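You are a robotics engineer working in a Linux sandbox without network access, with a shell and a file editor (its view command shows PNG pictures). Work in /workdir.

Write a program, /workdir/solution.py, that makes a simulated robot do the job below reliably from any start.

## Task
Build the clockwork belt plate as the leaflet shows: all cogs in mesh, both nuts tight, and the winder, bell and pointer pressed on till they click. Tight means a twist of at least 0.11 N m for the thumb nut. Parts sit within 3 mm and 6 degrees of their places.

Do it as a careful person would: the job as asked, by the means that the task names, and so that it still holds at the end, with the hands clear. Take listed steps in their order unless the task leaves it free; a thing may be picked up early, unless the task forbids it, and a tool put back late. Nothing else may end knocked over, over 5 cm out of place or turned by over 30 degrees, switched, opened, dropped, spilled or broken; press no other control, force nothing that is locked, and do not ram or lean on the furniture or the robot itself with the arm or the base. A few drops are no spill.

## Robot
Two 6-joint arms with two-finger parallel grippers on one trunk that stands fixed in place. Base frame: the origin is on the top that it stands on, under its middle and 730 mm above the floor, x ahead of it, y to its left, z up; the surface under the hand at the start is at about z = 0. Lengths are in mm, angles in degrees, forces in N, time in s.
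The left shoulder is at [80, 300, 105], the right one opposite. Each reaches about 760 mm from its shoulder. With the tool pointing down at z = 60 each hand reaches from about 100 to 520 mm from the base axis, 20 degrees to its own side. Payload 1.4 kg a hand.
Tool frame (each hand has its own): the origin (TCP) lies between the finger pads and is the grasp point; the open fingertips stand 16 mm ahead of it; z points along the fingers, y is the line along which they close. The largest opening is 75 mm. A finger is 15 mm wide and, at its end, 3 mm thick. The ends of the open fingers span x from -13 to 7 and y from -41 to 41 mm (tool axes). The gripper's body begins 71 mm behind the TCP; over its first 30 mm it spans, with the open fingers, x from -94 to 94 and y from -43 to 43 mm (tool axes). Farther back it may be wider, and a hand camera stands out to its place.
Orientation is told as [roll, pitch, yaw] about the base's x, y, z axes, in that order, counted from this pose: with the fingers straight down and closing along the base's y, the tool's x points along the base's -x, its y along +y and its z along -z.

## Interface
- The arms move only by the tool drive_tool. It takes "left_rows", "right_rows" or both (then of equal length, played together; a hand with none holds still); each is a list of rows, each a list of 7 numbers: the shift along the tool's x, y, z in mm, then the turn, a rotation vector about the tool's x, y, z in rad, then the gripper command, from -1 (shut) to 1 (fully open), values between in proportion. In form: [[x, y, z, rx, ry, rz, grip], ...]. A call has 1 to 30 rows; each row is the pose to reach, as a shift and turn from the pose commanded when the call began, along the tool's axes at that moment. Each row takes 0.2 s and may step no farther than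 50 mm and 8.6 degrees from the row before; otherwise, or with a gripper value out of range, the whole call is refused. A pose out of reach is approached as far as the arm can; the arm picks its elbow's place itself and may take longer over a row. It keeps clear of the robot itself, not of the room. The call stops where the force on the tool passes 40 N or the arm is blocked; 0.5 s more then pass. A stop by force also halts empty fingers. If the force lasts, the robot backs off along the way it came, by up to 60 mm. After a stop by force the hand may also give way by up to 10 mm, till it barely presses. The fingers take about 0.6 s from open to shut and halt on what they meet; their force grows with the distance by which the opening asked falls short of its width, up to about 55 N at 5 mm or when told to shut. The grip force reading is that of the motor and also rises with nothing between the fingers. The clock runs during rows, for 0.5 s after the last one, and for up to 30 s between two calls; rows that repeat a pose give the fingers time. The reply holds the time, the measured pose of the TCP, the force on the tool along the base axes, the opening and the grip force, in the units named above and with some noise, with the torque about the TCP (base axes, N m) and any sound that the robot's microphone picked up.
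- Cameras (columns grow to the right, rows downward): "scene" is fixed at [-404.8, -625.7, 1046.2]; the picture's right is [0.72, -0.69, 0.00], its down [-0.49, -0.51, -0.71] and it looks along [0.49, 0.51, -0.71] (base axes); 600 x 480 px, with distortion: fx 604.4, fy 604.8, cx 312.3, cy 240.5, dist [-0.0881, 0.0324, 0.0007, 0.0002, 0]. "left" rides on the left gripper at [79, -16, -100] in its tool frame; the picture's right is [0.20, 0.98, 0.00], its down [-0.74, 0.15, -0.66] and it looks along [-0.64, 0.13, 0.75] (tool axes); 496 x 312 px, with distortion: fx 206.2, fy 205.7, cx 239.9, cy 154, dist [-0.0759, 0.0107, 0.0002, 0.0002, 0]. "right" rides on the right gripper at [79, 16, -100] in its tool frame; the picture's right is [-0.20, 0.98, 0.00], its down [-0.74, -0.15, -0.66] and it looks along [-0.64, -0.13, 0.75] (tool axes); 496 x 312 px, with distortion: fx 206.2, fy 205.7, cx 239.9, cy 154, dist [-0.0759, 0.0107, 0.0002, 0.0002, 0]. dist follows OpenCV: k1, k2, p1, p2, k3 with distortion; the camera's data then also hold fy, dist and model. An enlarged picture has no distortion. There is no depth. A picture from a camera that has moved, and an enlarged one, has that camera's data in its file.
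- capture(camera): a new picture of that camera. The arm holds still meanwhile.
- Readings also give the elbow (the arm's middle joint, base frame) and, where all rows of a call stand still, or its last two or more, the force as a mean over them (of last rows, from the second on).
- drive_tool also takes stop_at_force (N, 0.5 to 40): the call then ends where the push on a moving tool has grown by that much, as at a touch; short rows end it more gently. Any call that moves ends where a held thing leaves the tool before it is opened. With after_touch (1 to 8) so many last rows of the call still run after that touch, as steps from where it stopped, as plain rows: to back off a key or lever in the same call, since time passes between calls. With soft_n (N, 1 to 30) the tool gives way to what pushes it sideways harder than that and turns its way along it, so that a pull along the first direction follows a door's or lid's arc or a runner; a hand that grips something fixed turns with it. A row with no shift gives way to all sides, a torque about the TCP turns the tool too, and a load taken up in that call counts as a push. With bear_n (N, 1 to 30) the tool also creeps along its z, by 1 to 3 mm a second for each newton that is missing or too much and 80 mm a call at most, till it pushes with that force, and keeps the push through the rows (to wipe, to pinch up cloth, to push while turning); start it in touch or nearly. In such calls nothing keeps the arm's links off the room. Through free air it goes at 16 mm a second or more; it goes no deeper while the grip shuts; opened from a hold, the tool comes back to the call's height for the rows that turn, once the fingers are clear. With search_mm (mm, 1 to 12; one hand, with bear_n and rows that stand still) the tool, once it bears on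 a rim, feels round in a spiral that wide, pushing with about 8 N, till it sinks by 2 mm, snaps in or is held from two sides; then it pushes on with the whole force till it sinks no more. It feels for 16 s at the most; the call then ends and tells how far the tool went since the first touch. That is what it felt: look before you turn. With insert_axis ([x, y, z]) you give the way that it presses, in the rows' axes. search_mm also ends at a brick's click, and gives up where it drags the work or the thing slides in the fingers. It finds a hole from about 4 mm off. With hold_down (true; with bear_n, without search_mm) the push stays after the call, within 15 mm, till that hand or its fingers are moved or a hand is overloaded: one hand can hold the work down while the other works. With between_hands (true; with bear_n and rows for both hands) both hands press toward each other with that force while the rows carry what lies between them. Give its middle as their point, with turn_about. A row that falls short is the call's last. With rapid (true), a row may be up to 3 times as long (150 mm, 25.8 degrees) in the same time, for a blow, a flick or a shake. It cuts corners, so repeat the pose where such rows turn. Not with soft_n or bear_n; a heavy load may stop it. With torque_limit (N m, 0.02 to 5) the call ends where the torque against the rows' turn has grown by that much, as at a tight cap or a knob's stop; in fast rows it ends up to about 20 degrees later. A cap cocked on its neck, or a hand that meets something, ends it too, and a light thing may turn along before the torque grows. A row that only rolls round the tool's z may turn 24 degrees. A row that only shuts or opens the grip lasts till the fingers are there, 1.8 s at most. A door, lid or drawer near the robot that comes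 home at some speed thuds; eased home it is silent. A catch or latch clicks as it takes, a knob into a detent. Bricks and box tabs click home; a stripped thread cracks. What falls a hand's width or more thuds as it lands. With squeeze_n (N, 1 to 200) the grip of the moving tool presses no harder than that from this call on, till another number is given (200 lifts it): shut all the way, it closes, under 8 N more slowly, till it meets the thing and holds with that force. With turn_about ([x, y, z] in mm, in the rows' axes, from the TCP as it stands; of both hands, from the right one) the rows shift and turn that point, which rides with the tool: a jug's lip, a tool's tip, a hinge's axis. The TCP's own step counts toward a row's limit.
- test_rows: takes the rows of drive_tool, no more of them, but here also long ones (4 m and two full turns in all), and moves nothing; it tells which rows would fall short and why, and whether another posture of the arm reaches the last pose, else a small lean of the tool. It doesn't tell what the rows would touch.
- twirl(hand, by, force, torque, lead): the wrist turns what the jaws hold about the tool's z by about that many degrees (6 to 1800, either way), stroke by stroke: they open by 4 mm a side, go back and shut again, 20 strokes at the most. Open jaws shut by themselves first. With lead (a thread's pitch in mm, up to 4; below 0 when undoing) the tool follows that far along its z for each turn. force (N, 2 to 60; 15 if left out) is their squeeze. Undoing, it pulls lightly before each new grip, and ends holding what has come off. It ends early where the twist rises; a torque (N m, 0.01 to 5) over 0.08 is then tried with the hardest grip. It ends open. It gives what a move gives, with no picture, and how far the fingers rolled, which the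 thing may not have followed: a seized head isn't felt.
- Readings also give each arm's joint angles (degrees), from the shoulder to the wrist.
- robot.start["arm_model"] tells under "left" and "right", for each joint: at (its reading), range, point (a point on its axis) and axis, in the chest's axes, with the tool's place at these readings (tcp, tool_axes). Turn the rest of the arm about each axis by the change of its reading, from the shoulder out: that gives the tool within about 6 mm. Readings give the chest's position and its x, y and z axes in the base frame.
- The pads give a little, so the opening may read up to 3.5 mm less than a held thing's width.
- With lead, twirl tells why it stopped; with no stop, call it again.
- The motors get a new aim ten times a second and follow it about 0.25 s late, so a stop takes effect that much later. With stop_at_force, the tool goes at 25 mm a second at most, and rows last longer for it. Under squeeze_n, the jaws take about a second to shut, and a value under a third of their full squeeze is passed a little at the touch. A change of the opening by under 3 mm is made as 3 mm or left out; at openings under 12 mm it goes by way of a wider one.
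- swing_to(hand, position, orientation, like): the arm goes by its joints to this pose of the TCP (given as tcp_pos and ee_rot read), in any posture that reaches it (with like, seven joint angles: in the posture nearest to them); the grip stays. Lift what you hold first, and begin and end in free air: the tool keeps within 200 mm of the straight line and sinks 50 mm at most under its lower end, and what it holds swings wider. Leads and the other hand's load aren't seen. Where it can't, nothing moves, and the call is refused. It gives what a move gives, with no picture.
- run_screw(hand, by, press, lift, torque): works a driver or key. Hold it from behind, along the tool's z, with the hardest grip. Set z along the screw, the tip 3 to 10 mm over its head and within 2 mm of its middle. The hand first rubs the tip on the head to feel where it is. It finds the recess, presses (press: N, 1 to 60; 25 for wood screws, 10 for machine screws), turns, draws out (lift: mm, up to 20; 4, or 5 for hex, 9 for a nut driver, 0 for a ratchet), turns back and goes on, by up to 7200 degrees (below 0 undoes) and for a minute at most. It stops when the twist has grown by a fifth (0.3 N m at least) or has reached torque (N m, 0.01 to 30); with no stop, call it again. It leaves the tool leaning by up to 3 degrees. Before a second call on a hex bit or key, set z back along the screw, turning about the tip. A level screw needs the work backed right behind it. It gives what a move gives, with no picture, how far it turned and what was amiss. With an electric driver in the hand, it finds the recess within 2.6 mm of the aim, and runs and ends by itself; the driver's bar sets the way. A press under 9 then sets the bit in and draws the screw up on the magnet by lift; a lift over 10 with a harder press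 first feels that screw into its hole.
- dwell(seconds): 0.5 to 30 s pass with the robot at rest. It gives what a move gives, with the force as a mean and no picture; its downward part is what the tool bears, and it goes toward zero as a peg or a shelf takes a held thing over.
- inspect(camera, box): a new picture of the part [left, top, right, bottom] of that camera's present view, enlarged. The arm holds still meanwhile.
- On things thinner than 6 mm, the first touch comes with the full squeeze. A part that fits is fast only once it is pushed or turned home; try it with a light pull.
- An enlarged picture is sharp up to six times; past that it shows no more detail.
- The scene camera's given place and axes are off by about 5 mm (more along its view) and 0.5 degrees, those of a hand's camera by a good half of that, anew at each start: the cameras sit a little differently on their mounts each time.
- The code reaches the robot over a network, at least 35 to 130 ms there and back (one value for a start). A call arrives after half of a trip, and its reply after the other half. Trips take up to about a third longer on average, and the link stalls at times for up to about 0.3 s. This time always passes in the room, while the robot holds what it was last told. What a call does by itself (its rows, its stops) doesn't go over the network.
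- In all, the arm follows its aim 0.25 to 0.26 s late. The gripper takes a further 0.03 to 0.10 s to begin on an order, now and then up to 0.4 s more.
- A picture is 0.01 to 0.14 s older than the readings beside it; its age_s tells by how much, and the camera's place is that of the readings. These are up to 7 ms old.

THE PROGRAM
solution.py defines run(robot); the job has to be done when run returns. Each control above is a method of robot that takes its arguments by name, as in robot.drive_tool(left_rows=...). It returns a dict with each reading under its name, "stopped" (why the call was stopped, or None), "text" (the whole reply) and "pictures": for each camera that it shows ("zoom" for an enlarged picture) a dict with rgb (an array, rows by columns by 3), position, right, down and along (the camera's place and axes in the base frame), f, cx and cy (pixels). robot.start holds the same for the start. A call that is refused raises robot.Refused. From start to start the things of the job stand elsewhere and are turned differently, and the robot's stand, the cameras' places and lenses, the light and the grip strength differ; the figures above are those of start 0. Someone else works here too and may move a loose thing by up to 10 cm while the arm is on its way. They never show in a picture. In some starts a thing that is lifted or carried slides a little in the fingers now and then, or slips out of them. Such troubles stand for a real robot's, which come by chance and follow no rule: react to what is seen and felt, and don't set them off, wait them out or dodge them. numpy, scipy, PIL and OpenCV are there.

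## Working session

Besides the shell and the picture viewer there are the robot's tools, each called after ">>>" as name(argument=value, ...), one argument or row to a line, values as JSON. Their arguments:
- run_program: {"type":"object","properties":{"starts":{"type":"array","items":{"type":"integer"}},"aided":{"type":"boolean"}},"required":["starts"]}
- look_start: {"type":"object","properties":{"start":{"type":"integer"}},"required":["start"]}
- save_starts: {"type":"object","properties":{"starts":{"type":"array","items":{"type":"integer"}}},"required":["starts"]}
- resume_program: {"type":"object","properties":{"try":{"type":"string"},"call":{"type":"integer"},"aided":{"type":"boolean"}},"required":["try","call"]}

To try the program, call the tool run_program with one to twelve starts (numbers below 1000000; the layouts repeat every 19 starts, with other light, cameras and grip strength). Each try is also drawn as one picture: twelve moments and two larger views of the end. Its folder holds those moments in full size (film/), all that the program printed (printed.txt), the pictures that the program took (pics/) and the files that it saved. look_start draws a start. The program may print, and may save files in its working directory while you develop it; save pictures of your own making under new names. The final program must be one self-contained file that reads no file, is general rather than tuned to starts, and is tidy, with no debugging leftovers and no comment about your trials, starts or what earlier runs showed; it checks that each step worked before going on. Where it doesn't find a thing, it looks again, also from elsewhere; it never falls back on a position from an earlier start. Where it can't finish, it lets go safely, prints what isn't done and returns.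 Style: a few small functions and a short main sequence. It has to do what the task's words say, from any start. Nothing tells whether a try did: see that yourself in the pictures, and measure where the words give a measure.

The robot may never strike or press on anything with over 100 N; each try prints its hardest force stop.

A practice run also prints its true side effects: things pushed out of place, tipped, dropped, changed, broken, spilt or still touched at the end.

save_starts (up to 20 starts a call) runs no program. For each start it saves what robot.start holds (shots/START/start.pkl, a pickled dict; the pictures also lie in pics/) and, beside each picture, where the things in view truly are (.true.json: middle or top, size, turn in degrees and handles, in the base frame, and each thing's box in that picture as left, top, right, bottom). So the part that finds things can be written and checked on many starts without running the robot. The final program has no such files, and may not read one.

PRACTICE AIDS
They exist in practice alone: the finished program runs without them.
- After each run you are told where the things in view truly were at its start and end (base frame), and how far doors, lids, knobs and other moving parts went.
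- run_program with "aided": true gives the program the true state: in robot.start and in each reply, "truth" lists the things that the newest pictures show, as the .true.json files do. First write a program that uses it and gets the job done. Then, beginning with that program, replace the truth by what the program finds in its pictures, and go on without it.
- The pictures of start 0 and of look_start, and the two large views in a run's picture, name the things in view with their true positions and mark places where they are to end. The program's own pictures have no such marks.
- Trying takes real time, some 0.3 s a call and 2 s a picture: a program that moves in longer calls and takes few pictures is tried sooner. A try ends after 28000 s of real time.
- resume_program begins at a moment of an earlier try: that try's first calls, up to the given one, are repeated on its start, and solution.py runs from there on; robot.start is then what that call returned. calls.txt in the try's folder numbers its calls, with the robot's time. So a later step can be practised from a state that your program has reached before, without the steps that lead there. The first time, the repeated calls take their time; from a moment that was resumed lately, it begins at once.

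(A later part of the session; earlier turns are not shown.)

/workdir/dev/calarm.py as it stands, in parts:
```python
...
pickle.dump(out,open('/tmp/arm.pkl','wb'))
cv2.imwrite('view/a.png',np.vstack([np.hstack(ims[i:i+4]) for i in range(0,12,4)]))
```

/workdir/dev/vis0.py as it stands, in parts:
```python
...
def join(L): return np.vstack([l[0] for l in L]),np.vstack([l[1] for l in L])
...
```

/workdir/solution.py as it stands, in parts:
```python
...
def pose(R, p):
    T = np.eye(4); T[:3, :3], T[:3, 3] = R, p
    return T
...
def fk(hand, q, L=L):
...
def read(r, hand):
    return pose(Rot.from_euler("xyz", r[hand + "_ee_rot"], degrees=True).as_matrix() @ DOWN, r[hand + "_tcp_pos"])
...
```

```bash
cd /workdir && python3 - <<'E'
import pickle,cv2,numpy as np
d=pickle.load(open('runs/006_start9/log.pkl','rb'))
ims=[]
for t,o,p in d['pics']:
    im=p['rgb'][:,:,::-1]
    h,w=im.shape[:2]
    im=im[h//2-140:h//2+140,w//2-160:w//2+160].copy()
    cv2.putText(im,t['name'],(3,14),0,.5,(0,255,255),1)
    ims.append(im)
while len(ims)%5: ims.append(0*ims[0])
cv2.imwrite('view/a.png',np.vstack([np.hstack(ims[i:i+5]) for i in range(0,len(ims),5)]))
E
```

```text
(no output)
```

View /workdir/view/a.png

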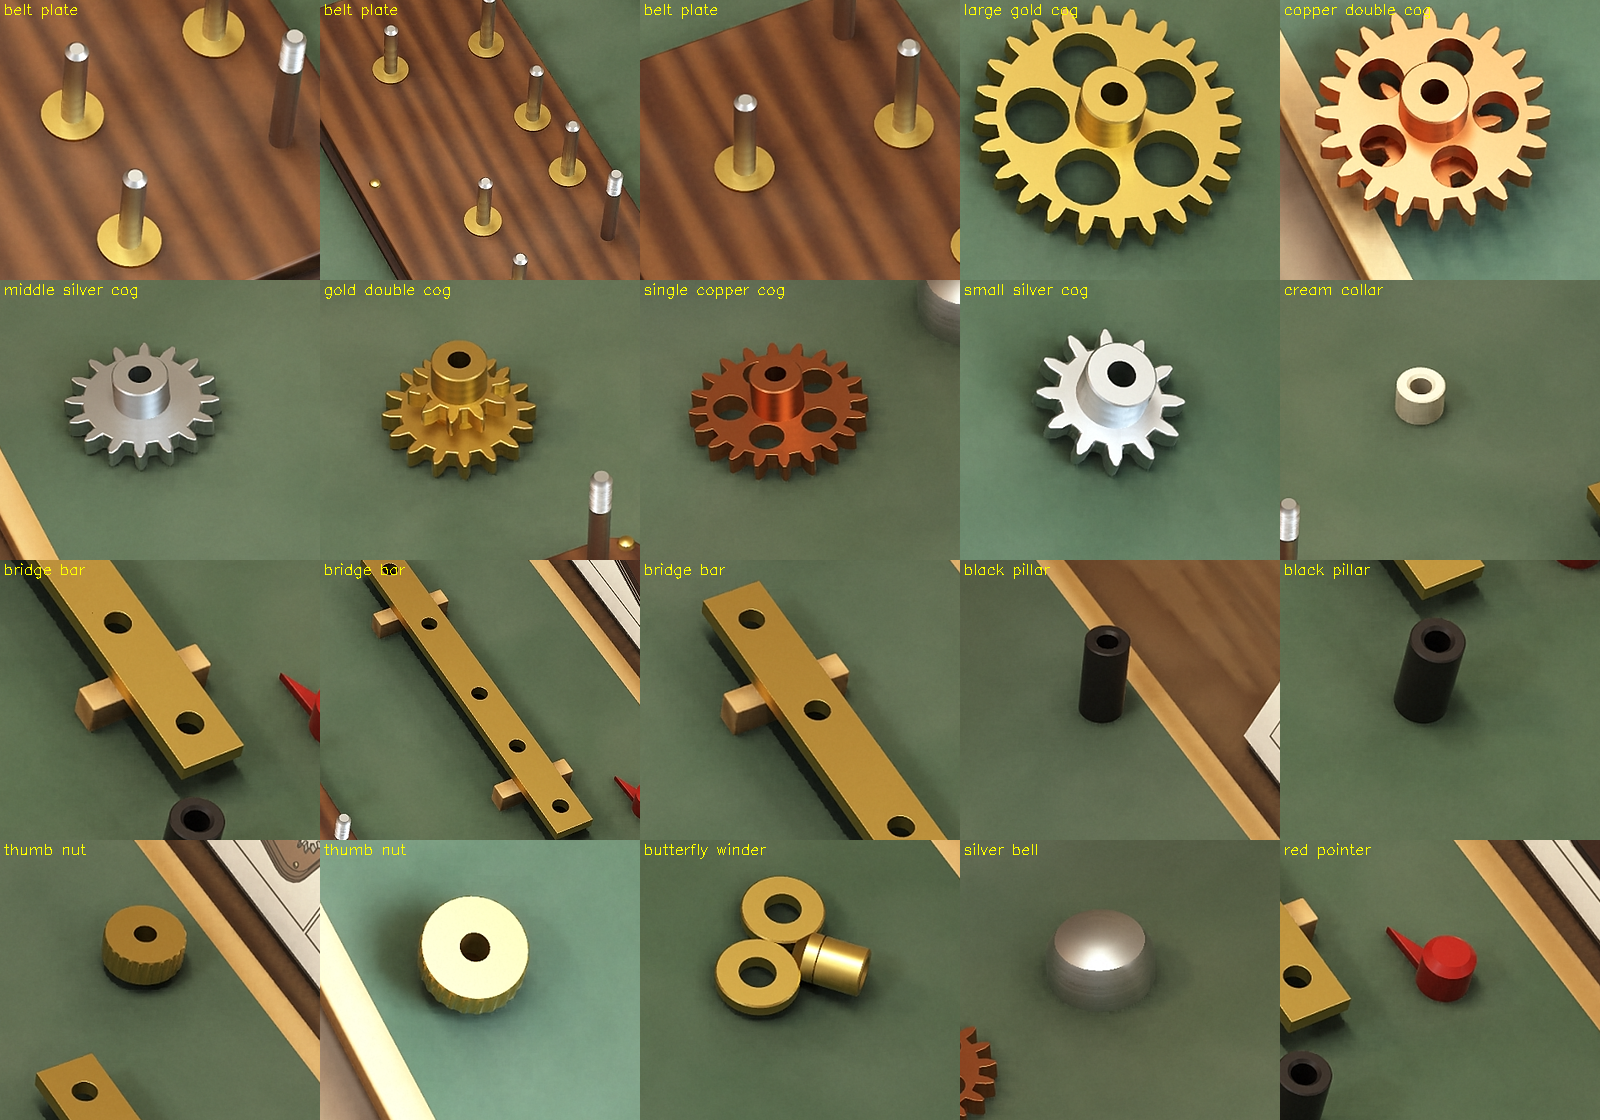

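```bash
cd /workdir && python3 - <<'E'
import pickle,cv2,numpy as np
d=pickle.load(open('runs/007_start9/log.pkl','rb'))
ims=[]
for g,r,p,zs in d[:3]:
    ims+=[p['rgb']]+[z['rgb'] for z in zs]
ims=[cv2.resize(i[:,:,::-1],(496,312)) for i in ims]
while len(ims)%4: ims.append(0*ims[0])
im=np.vstack([np.hstack(ims[i:i+4]) for i in range(0,len(ims),4)])
cv2.imwrite('view/a.png',(255*(im/255.)**.7).astype(np.uint8))
print(r)
E
```

```text
{'stopped': None, 'text': "time: 11.0\nleft_tcp_pos: [230.5, 39.6, 111.9]\nleft_ee_rot: [-0.6, -5.2, -45.5]\nleft_force: [-0.4, 1.8, -1.0]\nleft_mean force: [-0.93, 1.55, -1.0]\nleft_torque: [0.05, 0.0, -0.01]\nleft_grip_width: 15.0\nleft_grip_force: 0.1\nleft_joint angles: [55.6, 13.2, 0.0, 92.2, 69.4, 90.3, 10.0]\nleft_elbow: [105.0, 234.2, 362.2]\nright_tcp_pos: [330.3, -201.9, 130.0]\nright_ee_rot: [0.0, -9.1, 29.2]\nright_force: [1.1, 0.6, 0.6]\nright_mean force: [1.54, 0.34, 1.08]\nright_torque: [-0.03, 0.04, -0.04]\nright_grip_width: 75.0\nright_grip_force: 0.1\nright_joint angles: [20.5, 4.5, 0.0, 97.8, 68.7, 88.7, -8.6]\nright_elbow: [98.0, -286.0, 368.0]\nleft joints allow a turn about the tool's z of: [130.0, -110.0]\nchest position: [-0.0, 0.1, 105.1]\nchest axes: [[1.0, 0.0, 0.0], [0.0, 1.0, 0.0], [0.0, 0.0, 1.0]]", 'time': 11.0, 'left_tcp_pos': [230.5, 39.6, 111.9], 'left_ee_rot': [-0.6, -5.2, -45.5], 'left_force': [-0.4, 1.8, -1.0], 'left_mean force': [-0.93, 1.55, -1.0], 'left_torque': [0.05, 0.0, -0.01], 'left_grip_width': 15.0, 'left_grip_force': 0.1, 'left_joint angles': [55.6, 13.2, 0.0, 92.2, 69.4, 90.3, 10.0], 'left_elbow': [105.0, 234.2, 362.2], 'right_tcp_pos': [330.3, -201.9, 130.0], 'right_ee_rot': [0.0, -9.1, 29.2], 'right_force': [1.1, 0.6, 0.6], 'right_mean force': [1.54, 0.34, 1.08], 'right_torque': [-0.03, 0.04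, -0.04], 'right_grip_width': 75.0, 'right_grip_force': 0.1, 'right_joint angles': [20.5, 4.5, 0.0, 97.8, 68.7, 88.7, -8.6], 'right_elbow': [98.0, -286.0, 368.0], "left joints allow a turn about the tool's z of": [130.0, -110.0], 'chest position': [-0.0, 0.1, 105.1], 'chest axes': [[1.0, 0.0, 0.0], [0.0, 1.0, 0.0], [0.0, 0.0, 1.0]]}
```

View /workdir/view/a.png

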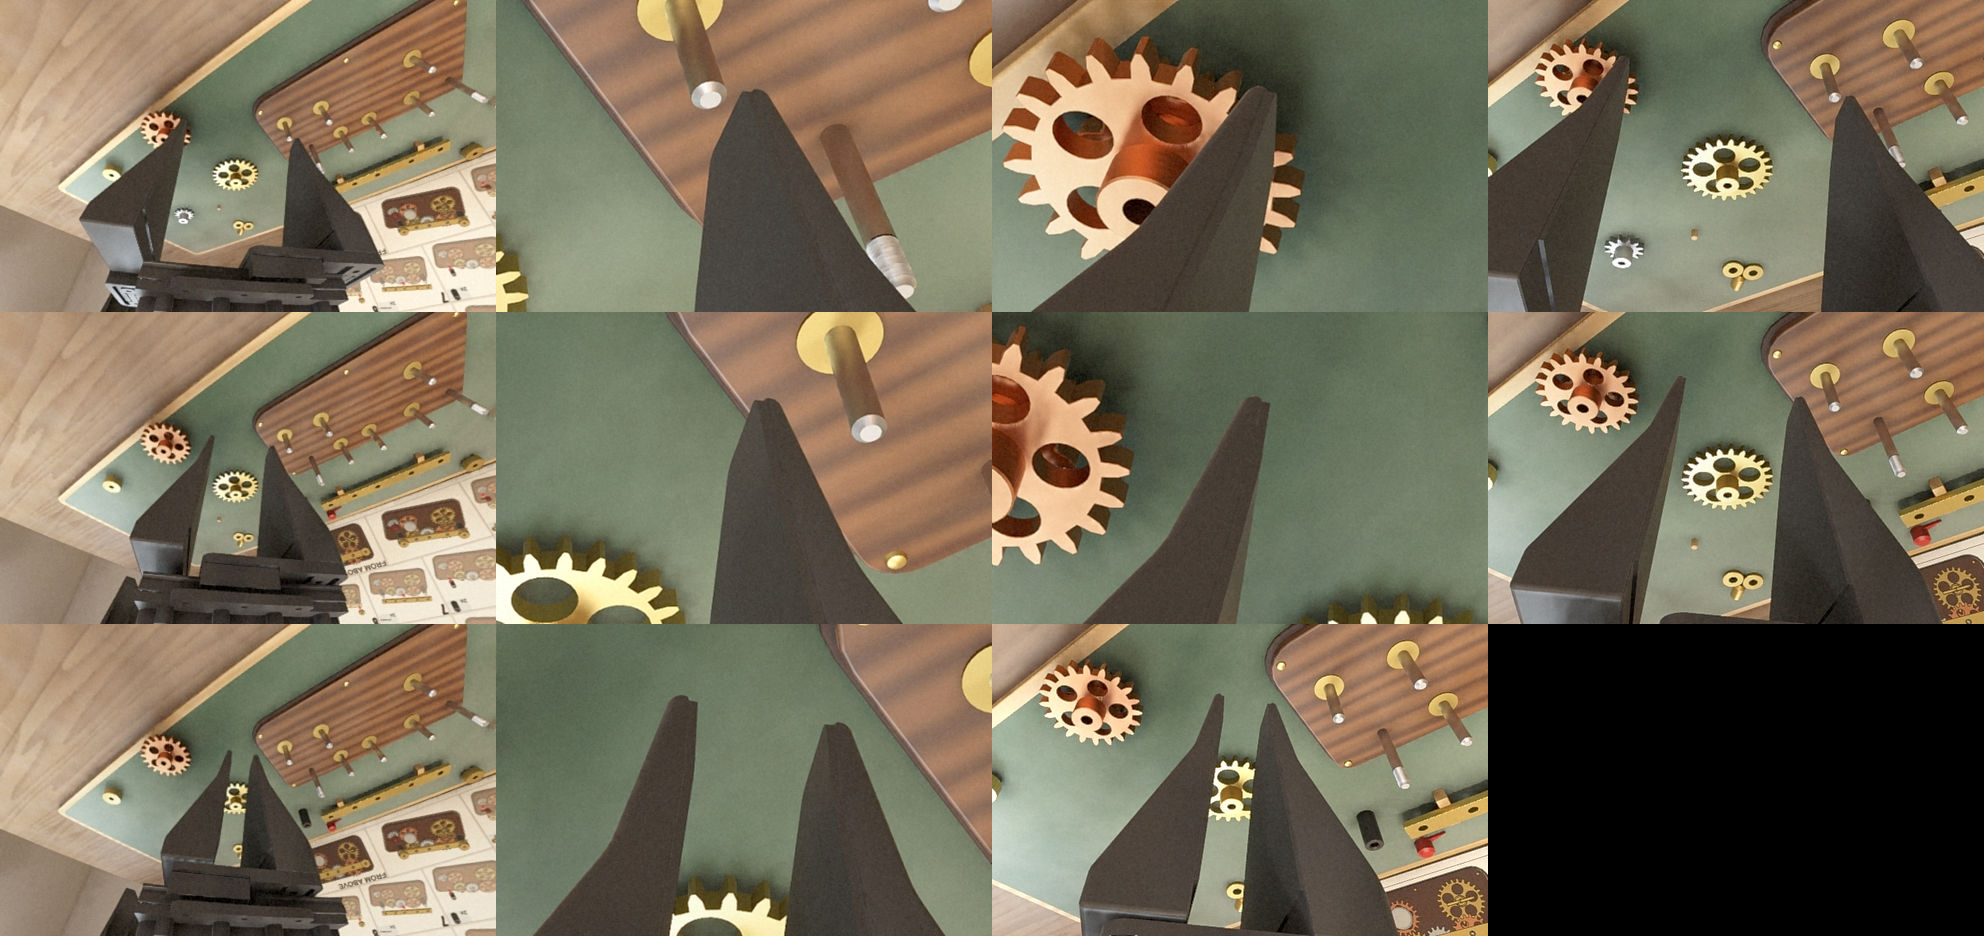

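```bash
cd /workdir && python3 - <<'E'
import pickle,json,numpy as np
np.set_printoptions(precision=1,suppress=True,linewidth=200)
allp=[]
for s in range(19):
    d=pickle.load(open(f'shots/{s}/start.pkl','rb')); p=d['pictures']['scene']
    th={}
    for c in('scene','left','right'):
        for t in json.load(open(f'shots/{s}/pics/000_{c}.true.json'))['things']: th[(t['name'],tuple(t['centre']))]=t
    P=np.array([t['centre'] for t in th.values() if 'board' not in t['name'] and 'plate' not in t['name'] and 'bar' not in t['name']])
    pl=[t['centre'] for t in th.values() if 'plate' in t['name']][0]
    print(s,np.array(p['position']),round(p['f']),len(P),pl[:2],P[:,:2].min(0),P[:,:2].max(0),[ (t['name'],t['centre'][:2]) for t in th.values() if min(np.hypot(t['centre'][0]-60,abs(t['centre'][1])-300),np.hypot(*t['centre'][:2])+20)<170])
    allp+=list(P)
E
```

```text
0 [-404.8 -625.7 1046.2] 604 13 [317.0, 50.0] [ 103. -292.] [498. 367.] [('thumb nut', [103.0, -144.0])]
1 [   5.6  -28.  1012.9] 540 14 [317.0, 50.0] [ 184. -271.] [507. 364.] [('middle silver cog', [206.0, 233.0])]
2 [  49.   112.8 1088.4] 455 14 [317.0, 250.0] [ 58. -73.] [502. 566.] [('copper double cog', [58.0, 126.0])]
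3 [ -75.6 -341.4  848.9] 527 14 [317.0, 150.0] [ 190. -190.] [511. 434.] [('gold double cog', [190.0, 366.0])]
4 [-258.2 -681.1 1000.3] 604 14 [317.0, 50.0] [ 176. -275.] [513. 387.] []
5 [-103.6 -374.7  849.8] 574 14 [317.0, 150.0] [ 199. -177.] [521. 469.] [('middle silver cog', [199.0, 322.0])]
6 [-144.1  496.5  795.6] 588 13 [317.0, -50.0] [ 106. -396.] [509. 287.] [('middle silver cog', [106.0, 74.0])]
7 [-212.   864.6  629.3] 603 13 [267.0, 200.0] [ 115. -128.] [461. 543.] [('copper double cog', [115.0, 56.0])]
8 [ -11.4  -83.9 1003. ] 492 14 [317.0, 50.0] [ 106. -274.] [494. 379.] [('gold double cog', [194.0, 260.0])]
9 [  11.  -404.   864.6] 604 14 [317.0, 150.0] [ 233. -157.] [512. 474.] []
10 [-152.4 -338.8  879.1] 497 14 [317.0, 150.0] [ 146. -183.] [510. 461.] [('middle silver cog', [146.0, 215.0])]
11 [-278.  -939.9 1326.9] 604 13 [317.0, 50.0] [ 120. -287.] [516. 373.] [('single copper cog', [210.0, 319.0])]
12 [  13.9   -3.8 1023.8] 482 14 [317.0, 50.0] [ 189. -300.] [499. 382.] [('gold double cog', [189.0, 238.0]), ('silver bell', [196.0, 315.0])]
13 [ 25.1 379.  927. ] 596 14 [317.0, -150.0] [ 122. -437.] [526. 141.] [('gold double cog', [122.0, -42.0])]
14 [ -88.2 -318.7  884.1] 492 14 [317.0, 100.0] [ 208. -218.] [537. 404.] [('silver bell', [208.0, 362.0])]
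15 [-498.7 -850.1  819.1] 604 14 [317.0, -50.0] [ 118. -387.] [508. 275.] [('middle silver cog', [118.0, 55.0])]
16 [ 151.5   -8.7 1034.9] 538 14 [317.0, 50.0] [ 218. -299.] [507. 372.] []
17 [-290.  -609.8 1074.2] 604 14 [317.0, 50.0] [ 215. -287.] [508. 364.] [('thumb nut', [217.0, 284.0])]
18 [ 100.5  -13.2 1056.1] 552 14 [317.0, 100.0] [ 227. -251.] [504. 367.] [('middle silver cog', [227.0, 276.0])]
```

```bash
mkdir -p /workdir/src && cd /workdir && cat > src/a_geom.py <<'E'
"""Builds the clockwork belt plate. Lengths are in mm, angles in degrees, poses are 4 x 4."""
import itertools
import math

import cv2
import numpy as np
from scipy.optimize import least_squares
from scipy.spatial.transform import Rotation

# ---------------------------------------------------------------- geometry

X, Y, Z = np.eye(3)
inv = np.linalg.inv
norm = np.linalg.norm


class Trouble(Exception):
    """A step did not work."""


def shift(x=0.0, y=0.0, z=0.0):
    T = np.eye(4)
    T[:3, 3] = x, y, z
    return T


def turn(axis, angle):
    T = np.eye(4)
    T[:3, :3] = cv2.Rodrigues(math.radians(angle) * np.asarray(axis, float))[0]
    return T


def from_vector(v):
    """The pose for a shift and a rotation vector."""
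    return shift(*v[:3]) @ turn(v[3:], 1)


def to_vector(T):
    return np.r_[T[:3, 3], Rotation.from_matrix(T[:3, :3]).as_rotvec(degrees=True)]


def apply(T, points):
    return points @ T[:3, :3].T + T[:3, 3]


def at(T, position):
    """The pose T, moved to another position."""
    return shift(*(position - T[:3, 3])) @ T


def heading(T):
    return math.degrees(math.atan2(T[1, 0], T[0, 0]))


def tilt(T):
    return math.degrees(math.acos(np.clip(T[2, 2], -1, 1)))


def wrap(angle, period=360):
    return (angle + period / 2) % period - period / 2


def unit(v):
    return v / (norm(v, axis=-1, keepdims=True) + 1e-9)


# ---------------------------------------------------------------- kinematics

SIDE = {"left": 1, "right": -1}
DOWN = turn(Y, 180)
SHOULDER, UPPER_ARM, FOREARM, BEND, WRIST = 20.0, 264.0, 252.24, 13.76, 74.0
FLANGE = shift(44.0, 0, 166.3)
LOWEST = np.array([-148, -88, 2, -88, 2, -118.0])
HIGHEST = np.array([173, 118, 175, 88, 178, 118.0])


def arm_base(hand):
    return np.array([60, 300 * SIDE[hand], 105.0])


def forward(hand, q):
    """The tool's pose for six joint angles."""
    s = SIDE[hand]
    a, b = math.radians(q[1]), math.radians(q[1] + q[2] - BEND)
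    wrist = shift(SHOULDER + UPPER_ARM * math.sin(a) + FOREARM * math.sin(b), 0,
                  UPPER_ARM * math.cos(a) + FOREARM * math.cos(b))
    return (shift(*arm_base(hand)) @ turn(Z, -s * q[0]) @ wrist @ turn(Y, sum(q[1:4]) - 180)
            @ shift(z=-WRIST) @ turn(X, s * (q[4] - 90)) @ turn(Z, s * q[5]) @ DOWN @ FLANGE)


def inverse(hand, T):
    """The joint angles for a tool pose; beyond the arm's length the elbow comes out straight."""
    s = SIDE[hand]
    w = T[:3, 3] - T[:3, :3] @ FLANGE[:3, 3] - arm_base(hand)
    yaw = math.degrees(math.atan2(w[1], w[0]))
    R = turn(Z, -yaw) @ T @ DOWN
    pitch, side, roll = math.atan2(R[0, 2], R[2, 2]), -math.asin(R[1, 2]), math.atan2(R[1, 0], R[1, 1])
    r, h = math.hypot(w[0], w[1]) - SHOULDER + WRIST * math.sin(pitch), w[2] + WRIST * math.cos(pitch)
    c = min(1, max(-1, (r * r + h * h - UPPER_ARM ** 2 - FOREARM ** 2) / (2 * UPPER_ARM * FOREARM)))
    lift = math.atan2(r, h) - math.atan2(FOREARM * math.sqrt(1 - c * c), UPPER_ARM + FOREARM * c)
    q2, q3 = math.degrees(lift), math.degrees(math.acos(c)) + BEND
    return np.array([-s * yaw, q2, q3, math.degrees(pitch) + 180 - q2 - q3,
                     90 + s * math.degrees(side), s * math.degrees(roll)])


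def slack(q):
    """How far the joints are from their limits and the elbow from straight."""
    return min((q - LOWEST).min(), (HIGHEST - q).min(), q[2] - BEND - 15)


def tool_reading(reply, hand):
    T = shift(*reply[hand + "_tcp_pos"])
    T[:3, :3] = Rotation.from_euler("xyz", reply[hand + "_ee_rot"], degrees=True).as_matrix()
    return T @ DOWN
E
cat > src/b_view.py <<'E'
# ---------------------------------------------------------------- pictures

class View:
    """A picture without distortion, with its camera's pose, focal length and centre."""

    def __init__(self, rgb, pose, focal, centre):
        self.rgb, self.pose, self.focal, self.centre = rgb, pose, focal, centre
        self.smooth = cv2.GaussianBlur(np.sqrt(rgb.astype(np.float32) + 8), (0, 0), 0.8)
        self.covered = (rgb.max(axis=2) == 0).astype(np.uint8)

    @property
    def eye(self):
        return self.pose[:3, 3]

    def pixels(self, points):
        local = apply(inv(self.pose), points)
        return local[..., :2] / np.maximum(local[..., 2:], 1) * self.focal + self.centre

    def shows(self, pixels):
        return sample(1 - self.covered, pixels.reshape(-1, 1, 2)).ravel() > 0

    def grain(self, point):
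        """The width of a pixel at that point."""
        return apply(inv(self.pose), point)[2] / self.focal

    def edges(self, pixels, normals, reach):
        """For each pixel: how far along its normal the best edge lies, and how strong it is."""
        steps = np.arange(-reach - 1, reach + 1.01, 0.5)
        lines = pixels[:, None] + steps[:, None] * normals[:, None]
        along = (normals[:, ::-1] * [1, -1])[:, None]
        colour = sum(sample(self.smooth, lines + k * along) for k in (-1, 0, 1)) / 3
        slope, steps = norm(colour[:, 2:] - colour[:, :-2], axis=2), steps[2:-2]
        before, here, after = slope[:, :-2], slope[:, 1:-1], slope[:, 2:]
        peaks = here * (here >= after) * (here > before)
        best = np.arange(len(pixels)), (peaks * np.exp(-(steps / reach) ** 2)).argmax(axis=1)
        vertex = (before - after)[best] / ((before + after - 2 * here)[best] - 1e-9)
        return steps[best[1]] + np.clip(vertex / 4, -0.5, 0.5), peaks[best]


def sample(image, pixels):
    return cv2.remap(image, pixels.astype(np.float32), None, cv2.INTER_LINEAR)


def camera_pose(picture):
    T = shift(*picture["position"])
    T[:3, :3] = Rotation.from_matrix(np.column_stack([picture[k] for k in ("right", "down", "along")])).as_matrix()
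    return T


def photograph(robot, camera, pose, points, zoom):
    """One view of all the points, put together from enlarged pictures."""
    lens = robot.start["pictures"][camera]
    size = np.array(lens["rgb"].shape[1::-1])
    local = apply(inv(pose), points)
    rays = local[:, :2] / np.maximum(local[:, 2:], 1)
    r2 = (rays ** 2).sum(axis=1, keepdims=True)
    spots = rays * (1 + lens["dist"][0] * r2 + lens["dist"][1] * r2 ** 2) * lens["f"] + [lens["cx"], lens["cy"]]
    hull = cv2.convexHull(np.clip(spots, 0, size).astype(np.float32))
    low, span = hull.min(axis=(0, 1)), np.ptp(hull, axis=(0, 1))
    count = np.maximum(np.ceil(span * zoom / size - 0.25), 1).astype(int)
    tile = size * np.clip(((span / count + 4) / size).max(), 1 / 6, 1)
    tiles = []
    for index in np.ndindex(*count):
        corner = np.clip(low + (np.array(index) + 0.5) * span / count - tile / 2, 0, size - tile)
        frame = (corner + tile * [[0, 0], [1, 0], [1, 1], [0, 1]]).astype(np.float32)
        if not tiles or cv2.intersectConvexConvex(hull, frame)[0] > 0:
            box = [int(round(v)) for v in (*corner, *(corner + tile))]
            tiles.append(robot.inspect(camera=camera, box=box)["pictures"]["zoom"])
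    return View(*stitch(tiles, pose))


def stitch(tiles, pose):
    focal = max(t["f"] for t in tiles)
    spans = np.array([[(np.array(corner) - [t["cx"], t["cy"]]) * focal / t["f"]
                       for corner in ((0, 0), t["rgb"].shape[1::-1])] for t in tiles])
    centre = -spans[:, 0].min(axis=0)
    width, height = np.round(spans[:, 1].max(axis=0) + centre).astype(int)
    rgb = np.zeros((height, width, 3), np.uint8)
    for t, span in zip(tiles, spans):
        warp = np.column_stack([np.eye(2) * focal / t["f"], span[0] + centre])
        cv2.warpAffine(np.maximum(t["rgb"], 1), warp, (width, height), rgb, borderMode=cv2.BORDER_TRANSPARENT)
    return rgb, pose, focal, centre
E
cat > build.py <<'E'
import sys,glob
parts=sys.argv[1:]
out=[]
for p in parts:
    if len(p)==1: p=glob.glob(f'/workdir/src/{p}_*.py')[0]
    out.append(open(p).read().rstrip('\n'))
open('/workdir/solution.py','w').write('\n\n\n'.join(out)+'\n')
E
cat > dev/c1.py <<'E'
import pickle
def jrows(hand,q0,q1,n,g=1):
    T0=forward(hand,q0); rows=[]
    for k in range(1,n+1):
        v=to_vector(inv(T0)@forward(hand,q0+(q1-q0)*k/n)); rows.append([*map(float,v[:3]),*map(float,np.radians(v[3:])),g])
    return rows
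def run(robot):
    q={h:inverse(h,tool_reading(robot.start,h)) for h in SIDE}
    rows={h+'_rows':jrows(h,q[h],np.r_[-135,q[h][1:]],20) for h in SIDE}
    r=robot.drive_tool(**rows); print(r['stopped'], r['text'][-200:])
    r=robot.capture(camera='scene'); sc=r['pictures']['scene']
    pl=[t for t in r['truth'] if 'plate' in t['name']][0]['centre']
    P=np.array([[pl[0]+x,pl[1]+y,z] for x in(-300,250) for y in(-400,400) for z in(0,40)])
    v=photograph(robot,'scene',camera_pose(sc),P,5)
    cv2.imwrite('mosaic.png',v.rgb[:,:,::-1])
    pickle.dump(dict(pose=v.pose,focal=v.focal,centre=v.centre,truth=r['truth'],scene=sc),open('log.pkl','wb'))
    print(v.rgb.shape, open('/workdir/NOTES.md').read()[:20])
E
python3 build.py a b dev/c1.py && python3 - <<'E'
import sys; sys.path.insert(0,'/workdir')
from solution import *
from dev import kin
rng=np.random.default_rng(0)
for h in SIDE:
    q=np.array([20,30,80,60,100,30.])
    print(abs(forward(h,q)-kin.fk(h,q)).max(), inverse(h,forward(h,q)))
import timeit; T=forward(h,q)
print(timeit.timeit(lambda:forward(h,q),number=1000),timeit.timeit(lambda:inverse(h,T),number=1000))
E
```

```text
1.1368683772161603e-13 [ 20.  30.  80.  60. 100.  30.]
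1.1368683772161603e-13 [ 20.  30.  80.  60. 100.  30.]
0.04702597400000741 0.015250931000082346
```

>>> run_program(
  starts=[0,7],
  aided=true,
)

```text
start 0: the program ran to its end; ended at 5 s after 16 calls; force stops 0; side effects: none; picture: runs/009_start0/film.png
truly, at the start (base frame, mm): belt plate middle [317.0, 50.0, 36.0], turned -90.0 degrees; large gold cog middle [346.0, -292.0, 18.0], turned 28.0 degrees; copper double cog middle [344.0, -144.0, 22.0], turned -35.0 degrees; middle silver cog middle [112.0, 117.0, 8.0], turned 74.0 degrees; gold double cog middle [345.0, 215.0, 22.0], turned 92.0 degrees; single copper cog middle [453.0, 315.0, 18.0], turned -167.0 degrees; small silver cog middle [462.0, -240.0, 18.0], turned -97.0 degrees; cream collar middle [498.0, 238.0, 14.0], turned -21.0 degrees; bridge bar middle [455.0, 50.0, 22.0], turned -90.0 degrees; black pillar middle [275.0, 367.0, 23.0], turned -168.0 degrees; black pillar middle [486.0, 40.0, 23.0], turned -126.0 degrees; thumb nut middle [498.0, 175.0, 16.0], turned 14.0 degrees; thumb nut middle [103.0, -144.0, 7.0], turned -120.0 degrees; silver bell middle [252.0, 321.0, 18.0], turned 29.0 degrees; red pointer middle [485.0, -161.0, 16.0], turned 117.0 degrees; green project board middle [370.0, 50.0, 10.0], turned -90.0 degrees
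truly, at the end (base frame, mm): belt plate middle [317.0, 50.0, 36.0], turned -90.0 degrees; large gold cog middle [346.0, -292.0, 18.0], turned 28.0 degrees; copper double cog middle [344.0, -144.0, 22.0], turned -35.0 degrees; middle silver cog middle [112.0, 117.0, 8.0], turned 74.0 degrees; gold double cog middle [345.0, 215.0, 22.0], turned 92.0 degrees; single copper cog middle [453.0, 315.0, 18.0], turned -167.0 degrees; small silver cog middle [462.0, -240.0, 18.0], turned -97.0 degrees; cream collar middle [498.0, 238.0, 14.0], turned -21.0 degrees; bridge bar middle [455.0, 50.0, 22.0], turned -90.0 degrees; black pillar middle [275.0, 367.0, 23.0], turned -168.0 degrees; black pillar middle [486.0, 40.0, 23.0], turned -126.0 degrees; thumb nut middle [498.0, 175.0, 16.0], turned 14.0 degrees; thumb nut middle [103.0, -144.0, 7.0], turned -120.0 degrees; butterfly winder middle [227.0, -215.0, 14.0], turned -142.0 degrees; silver bell middle [252.0, 321.0, 18.0], turned 29.0 degrees; red pointer middle [485.0, -161.0, 16.0], turned 117.0 degrees
None out the tool's z of: [120.0, -120.0]
right joints allow a turn about the tool's z of: [120.0, -120.0]
chest position: [-0.1, 0.1, 105.0]
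chest axes: [[1.0, 0.0, 0.0], [0.0, 1.0, 0.0], [0.0, 0.0, 1.0]]
(1881, 2372, 3) # Notes (deadline 06

start 7: the program ran to its end; ended at 8 s after 21 calls; force stops 0; side effects: none; picture: runs/009_start7/film.png
truly, at the start (base frame, mm): belt plate middle [267.0, 200.0, 36.0], turned -90.0 degrees; copper double cog middle [115.0, 56.0, 13.0], turned 87.0 degrees; middle silver cog middle [215.0, 370.0, 17.0], turned 22.0 degrees; gold double cog middle [295.0, 365.0, 22.0], turned 92.0 degrees; single copper cog middle [280.0, 543.0, 18.0], turned 23.0 degrees; small silver cog middle [316.0, -65.0, 18.0], turned 74.0 degrees; cream collar middle [390.0, 500.0, 14.0], turned -158.0 degrees; bridge bar middle [405.0, 200.0, 22.0], turned -90.0 degrees; black pillar middle [130.0, 457.0, 14.0], turned -118.0 degrees; black pillar middle [356.0, -128.0, 23.0], turned 84.0 degrees; thumb nut middle [450.0, 396.0, 16.0], turned 70.0 degrees; thumb nut middle [189.0, 26.0, 16.0], turned 70.0 degrees; butterfly winder middle [413.0, -92.0, 14.0], turned 180.0 degrees; silver bell middle [199.0, 526.0, 18.0], turned -47.0 degrees; red pointer middle [461.0, 277.0, 16.0], turned 38.0 degrees; green project board middle [320.0, 200.0, 10.0], turned -90.0 degrees
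truly, at the end (base frame, mm): belt plate middle [267.0, 200.0, 36.0], turned -90.0 degrees; large gold cog middle [295.0, 25.0, 18.0], turned 36.0 degrees; middle silver cog middle [215.0, 370.0, 17.0], turned 22.0 degrees; gold double cog middle [295.0, 365.0, 22.0], turned 92.0 degrees; single copper cog middle [280.0, 543.0, 18.0], turned 23.0 degrees; small silver cog middle [316.0, -65.0, 18.0], turned 74.0 degrees; cream collar middle [390.0, 500.0, 14.0], turned -158.0 degrees; bridge bar middle [405.0, 200.0, 22.0], turned -90.0 degrees; black pillar middle [130.0, 457.0, 14.0], turned -118.0 degrees; black pillar middle [356.0, -128.0, 23.0], turned 84.0 degrees; thumb nut middle [450.0, 396.0, 16.0], turned 70.0 degrees; thumb nut middle [189.0, 26.0, 16.0], turned 70.0 degrees; butterfly winder middle [413.0, -92.0, 14.0], turned 180.0 degrees; silver bell middle [199.0, 526.0, 18.0], turned -47.0 degrees; red pointer middle [461.0, 277.0, 16.0], turned 38.0 degrees
None bout the tool's z of: [120.0, -120.0]
right joints allow a turn about the tool's z of: [120.0, -120.0]
chest position: [0.1, 0.0, 105.1]
chest axes: [[1.0, 0.0, 0.0], [0.0, 1.0, 0.0], [0.0, 0.0, 1.0]]
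(1897, 2780, 3) # Notes (deadline 06
```

```bash
cd /workdir && python3 - <<'E'
import cv2,numpy as np
ims=[cv2.imread(f'runs/009_start{s}/mosaic.png') for s in(0,7)]
cv2.imwrite('view/a.png',np.hstack([cv2.resize(i,(int(i.shape[1]*700/i.shape[0]),700),interpolation=cv2.INTER_AREA) for i in ims]))
E
```

```text
(no output)
```

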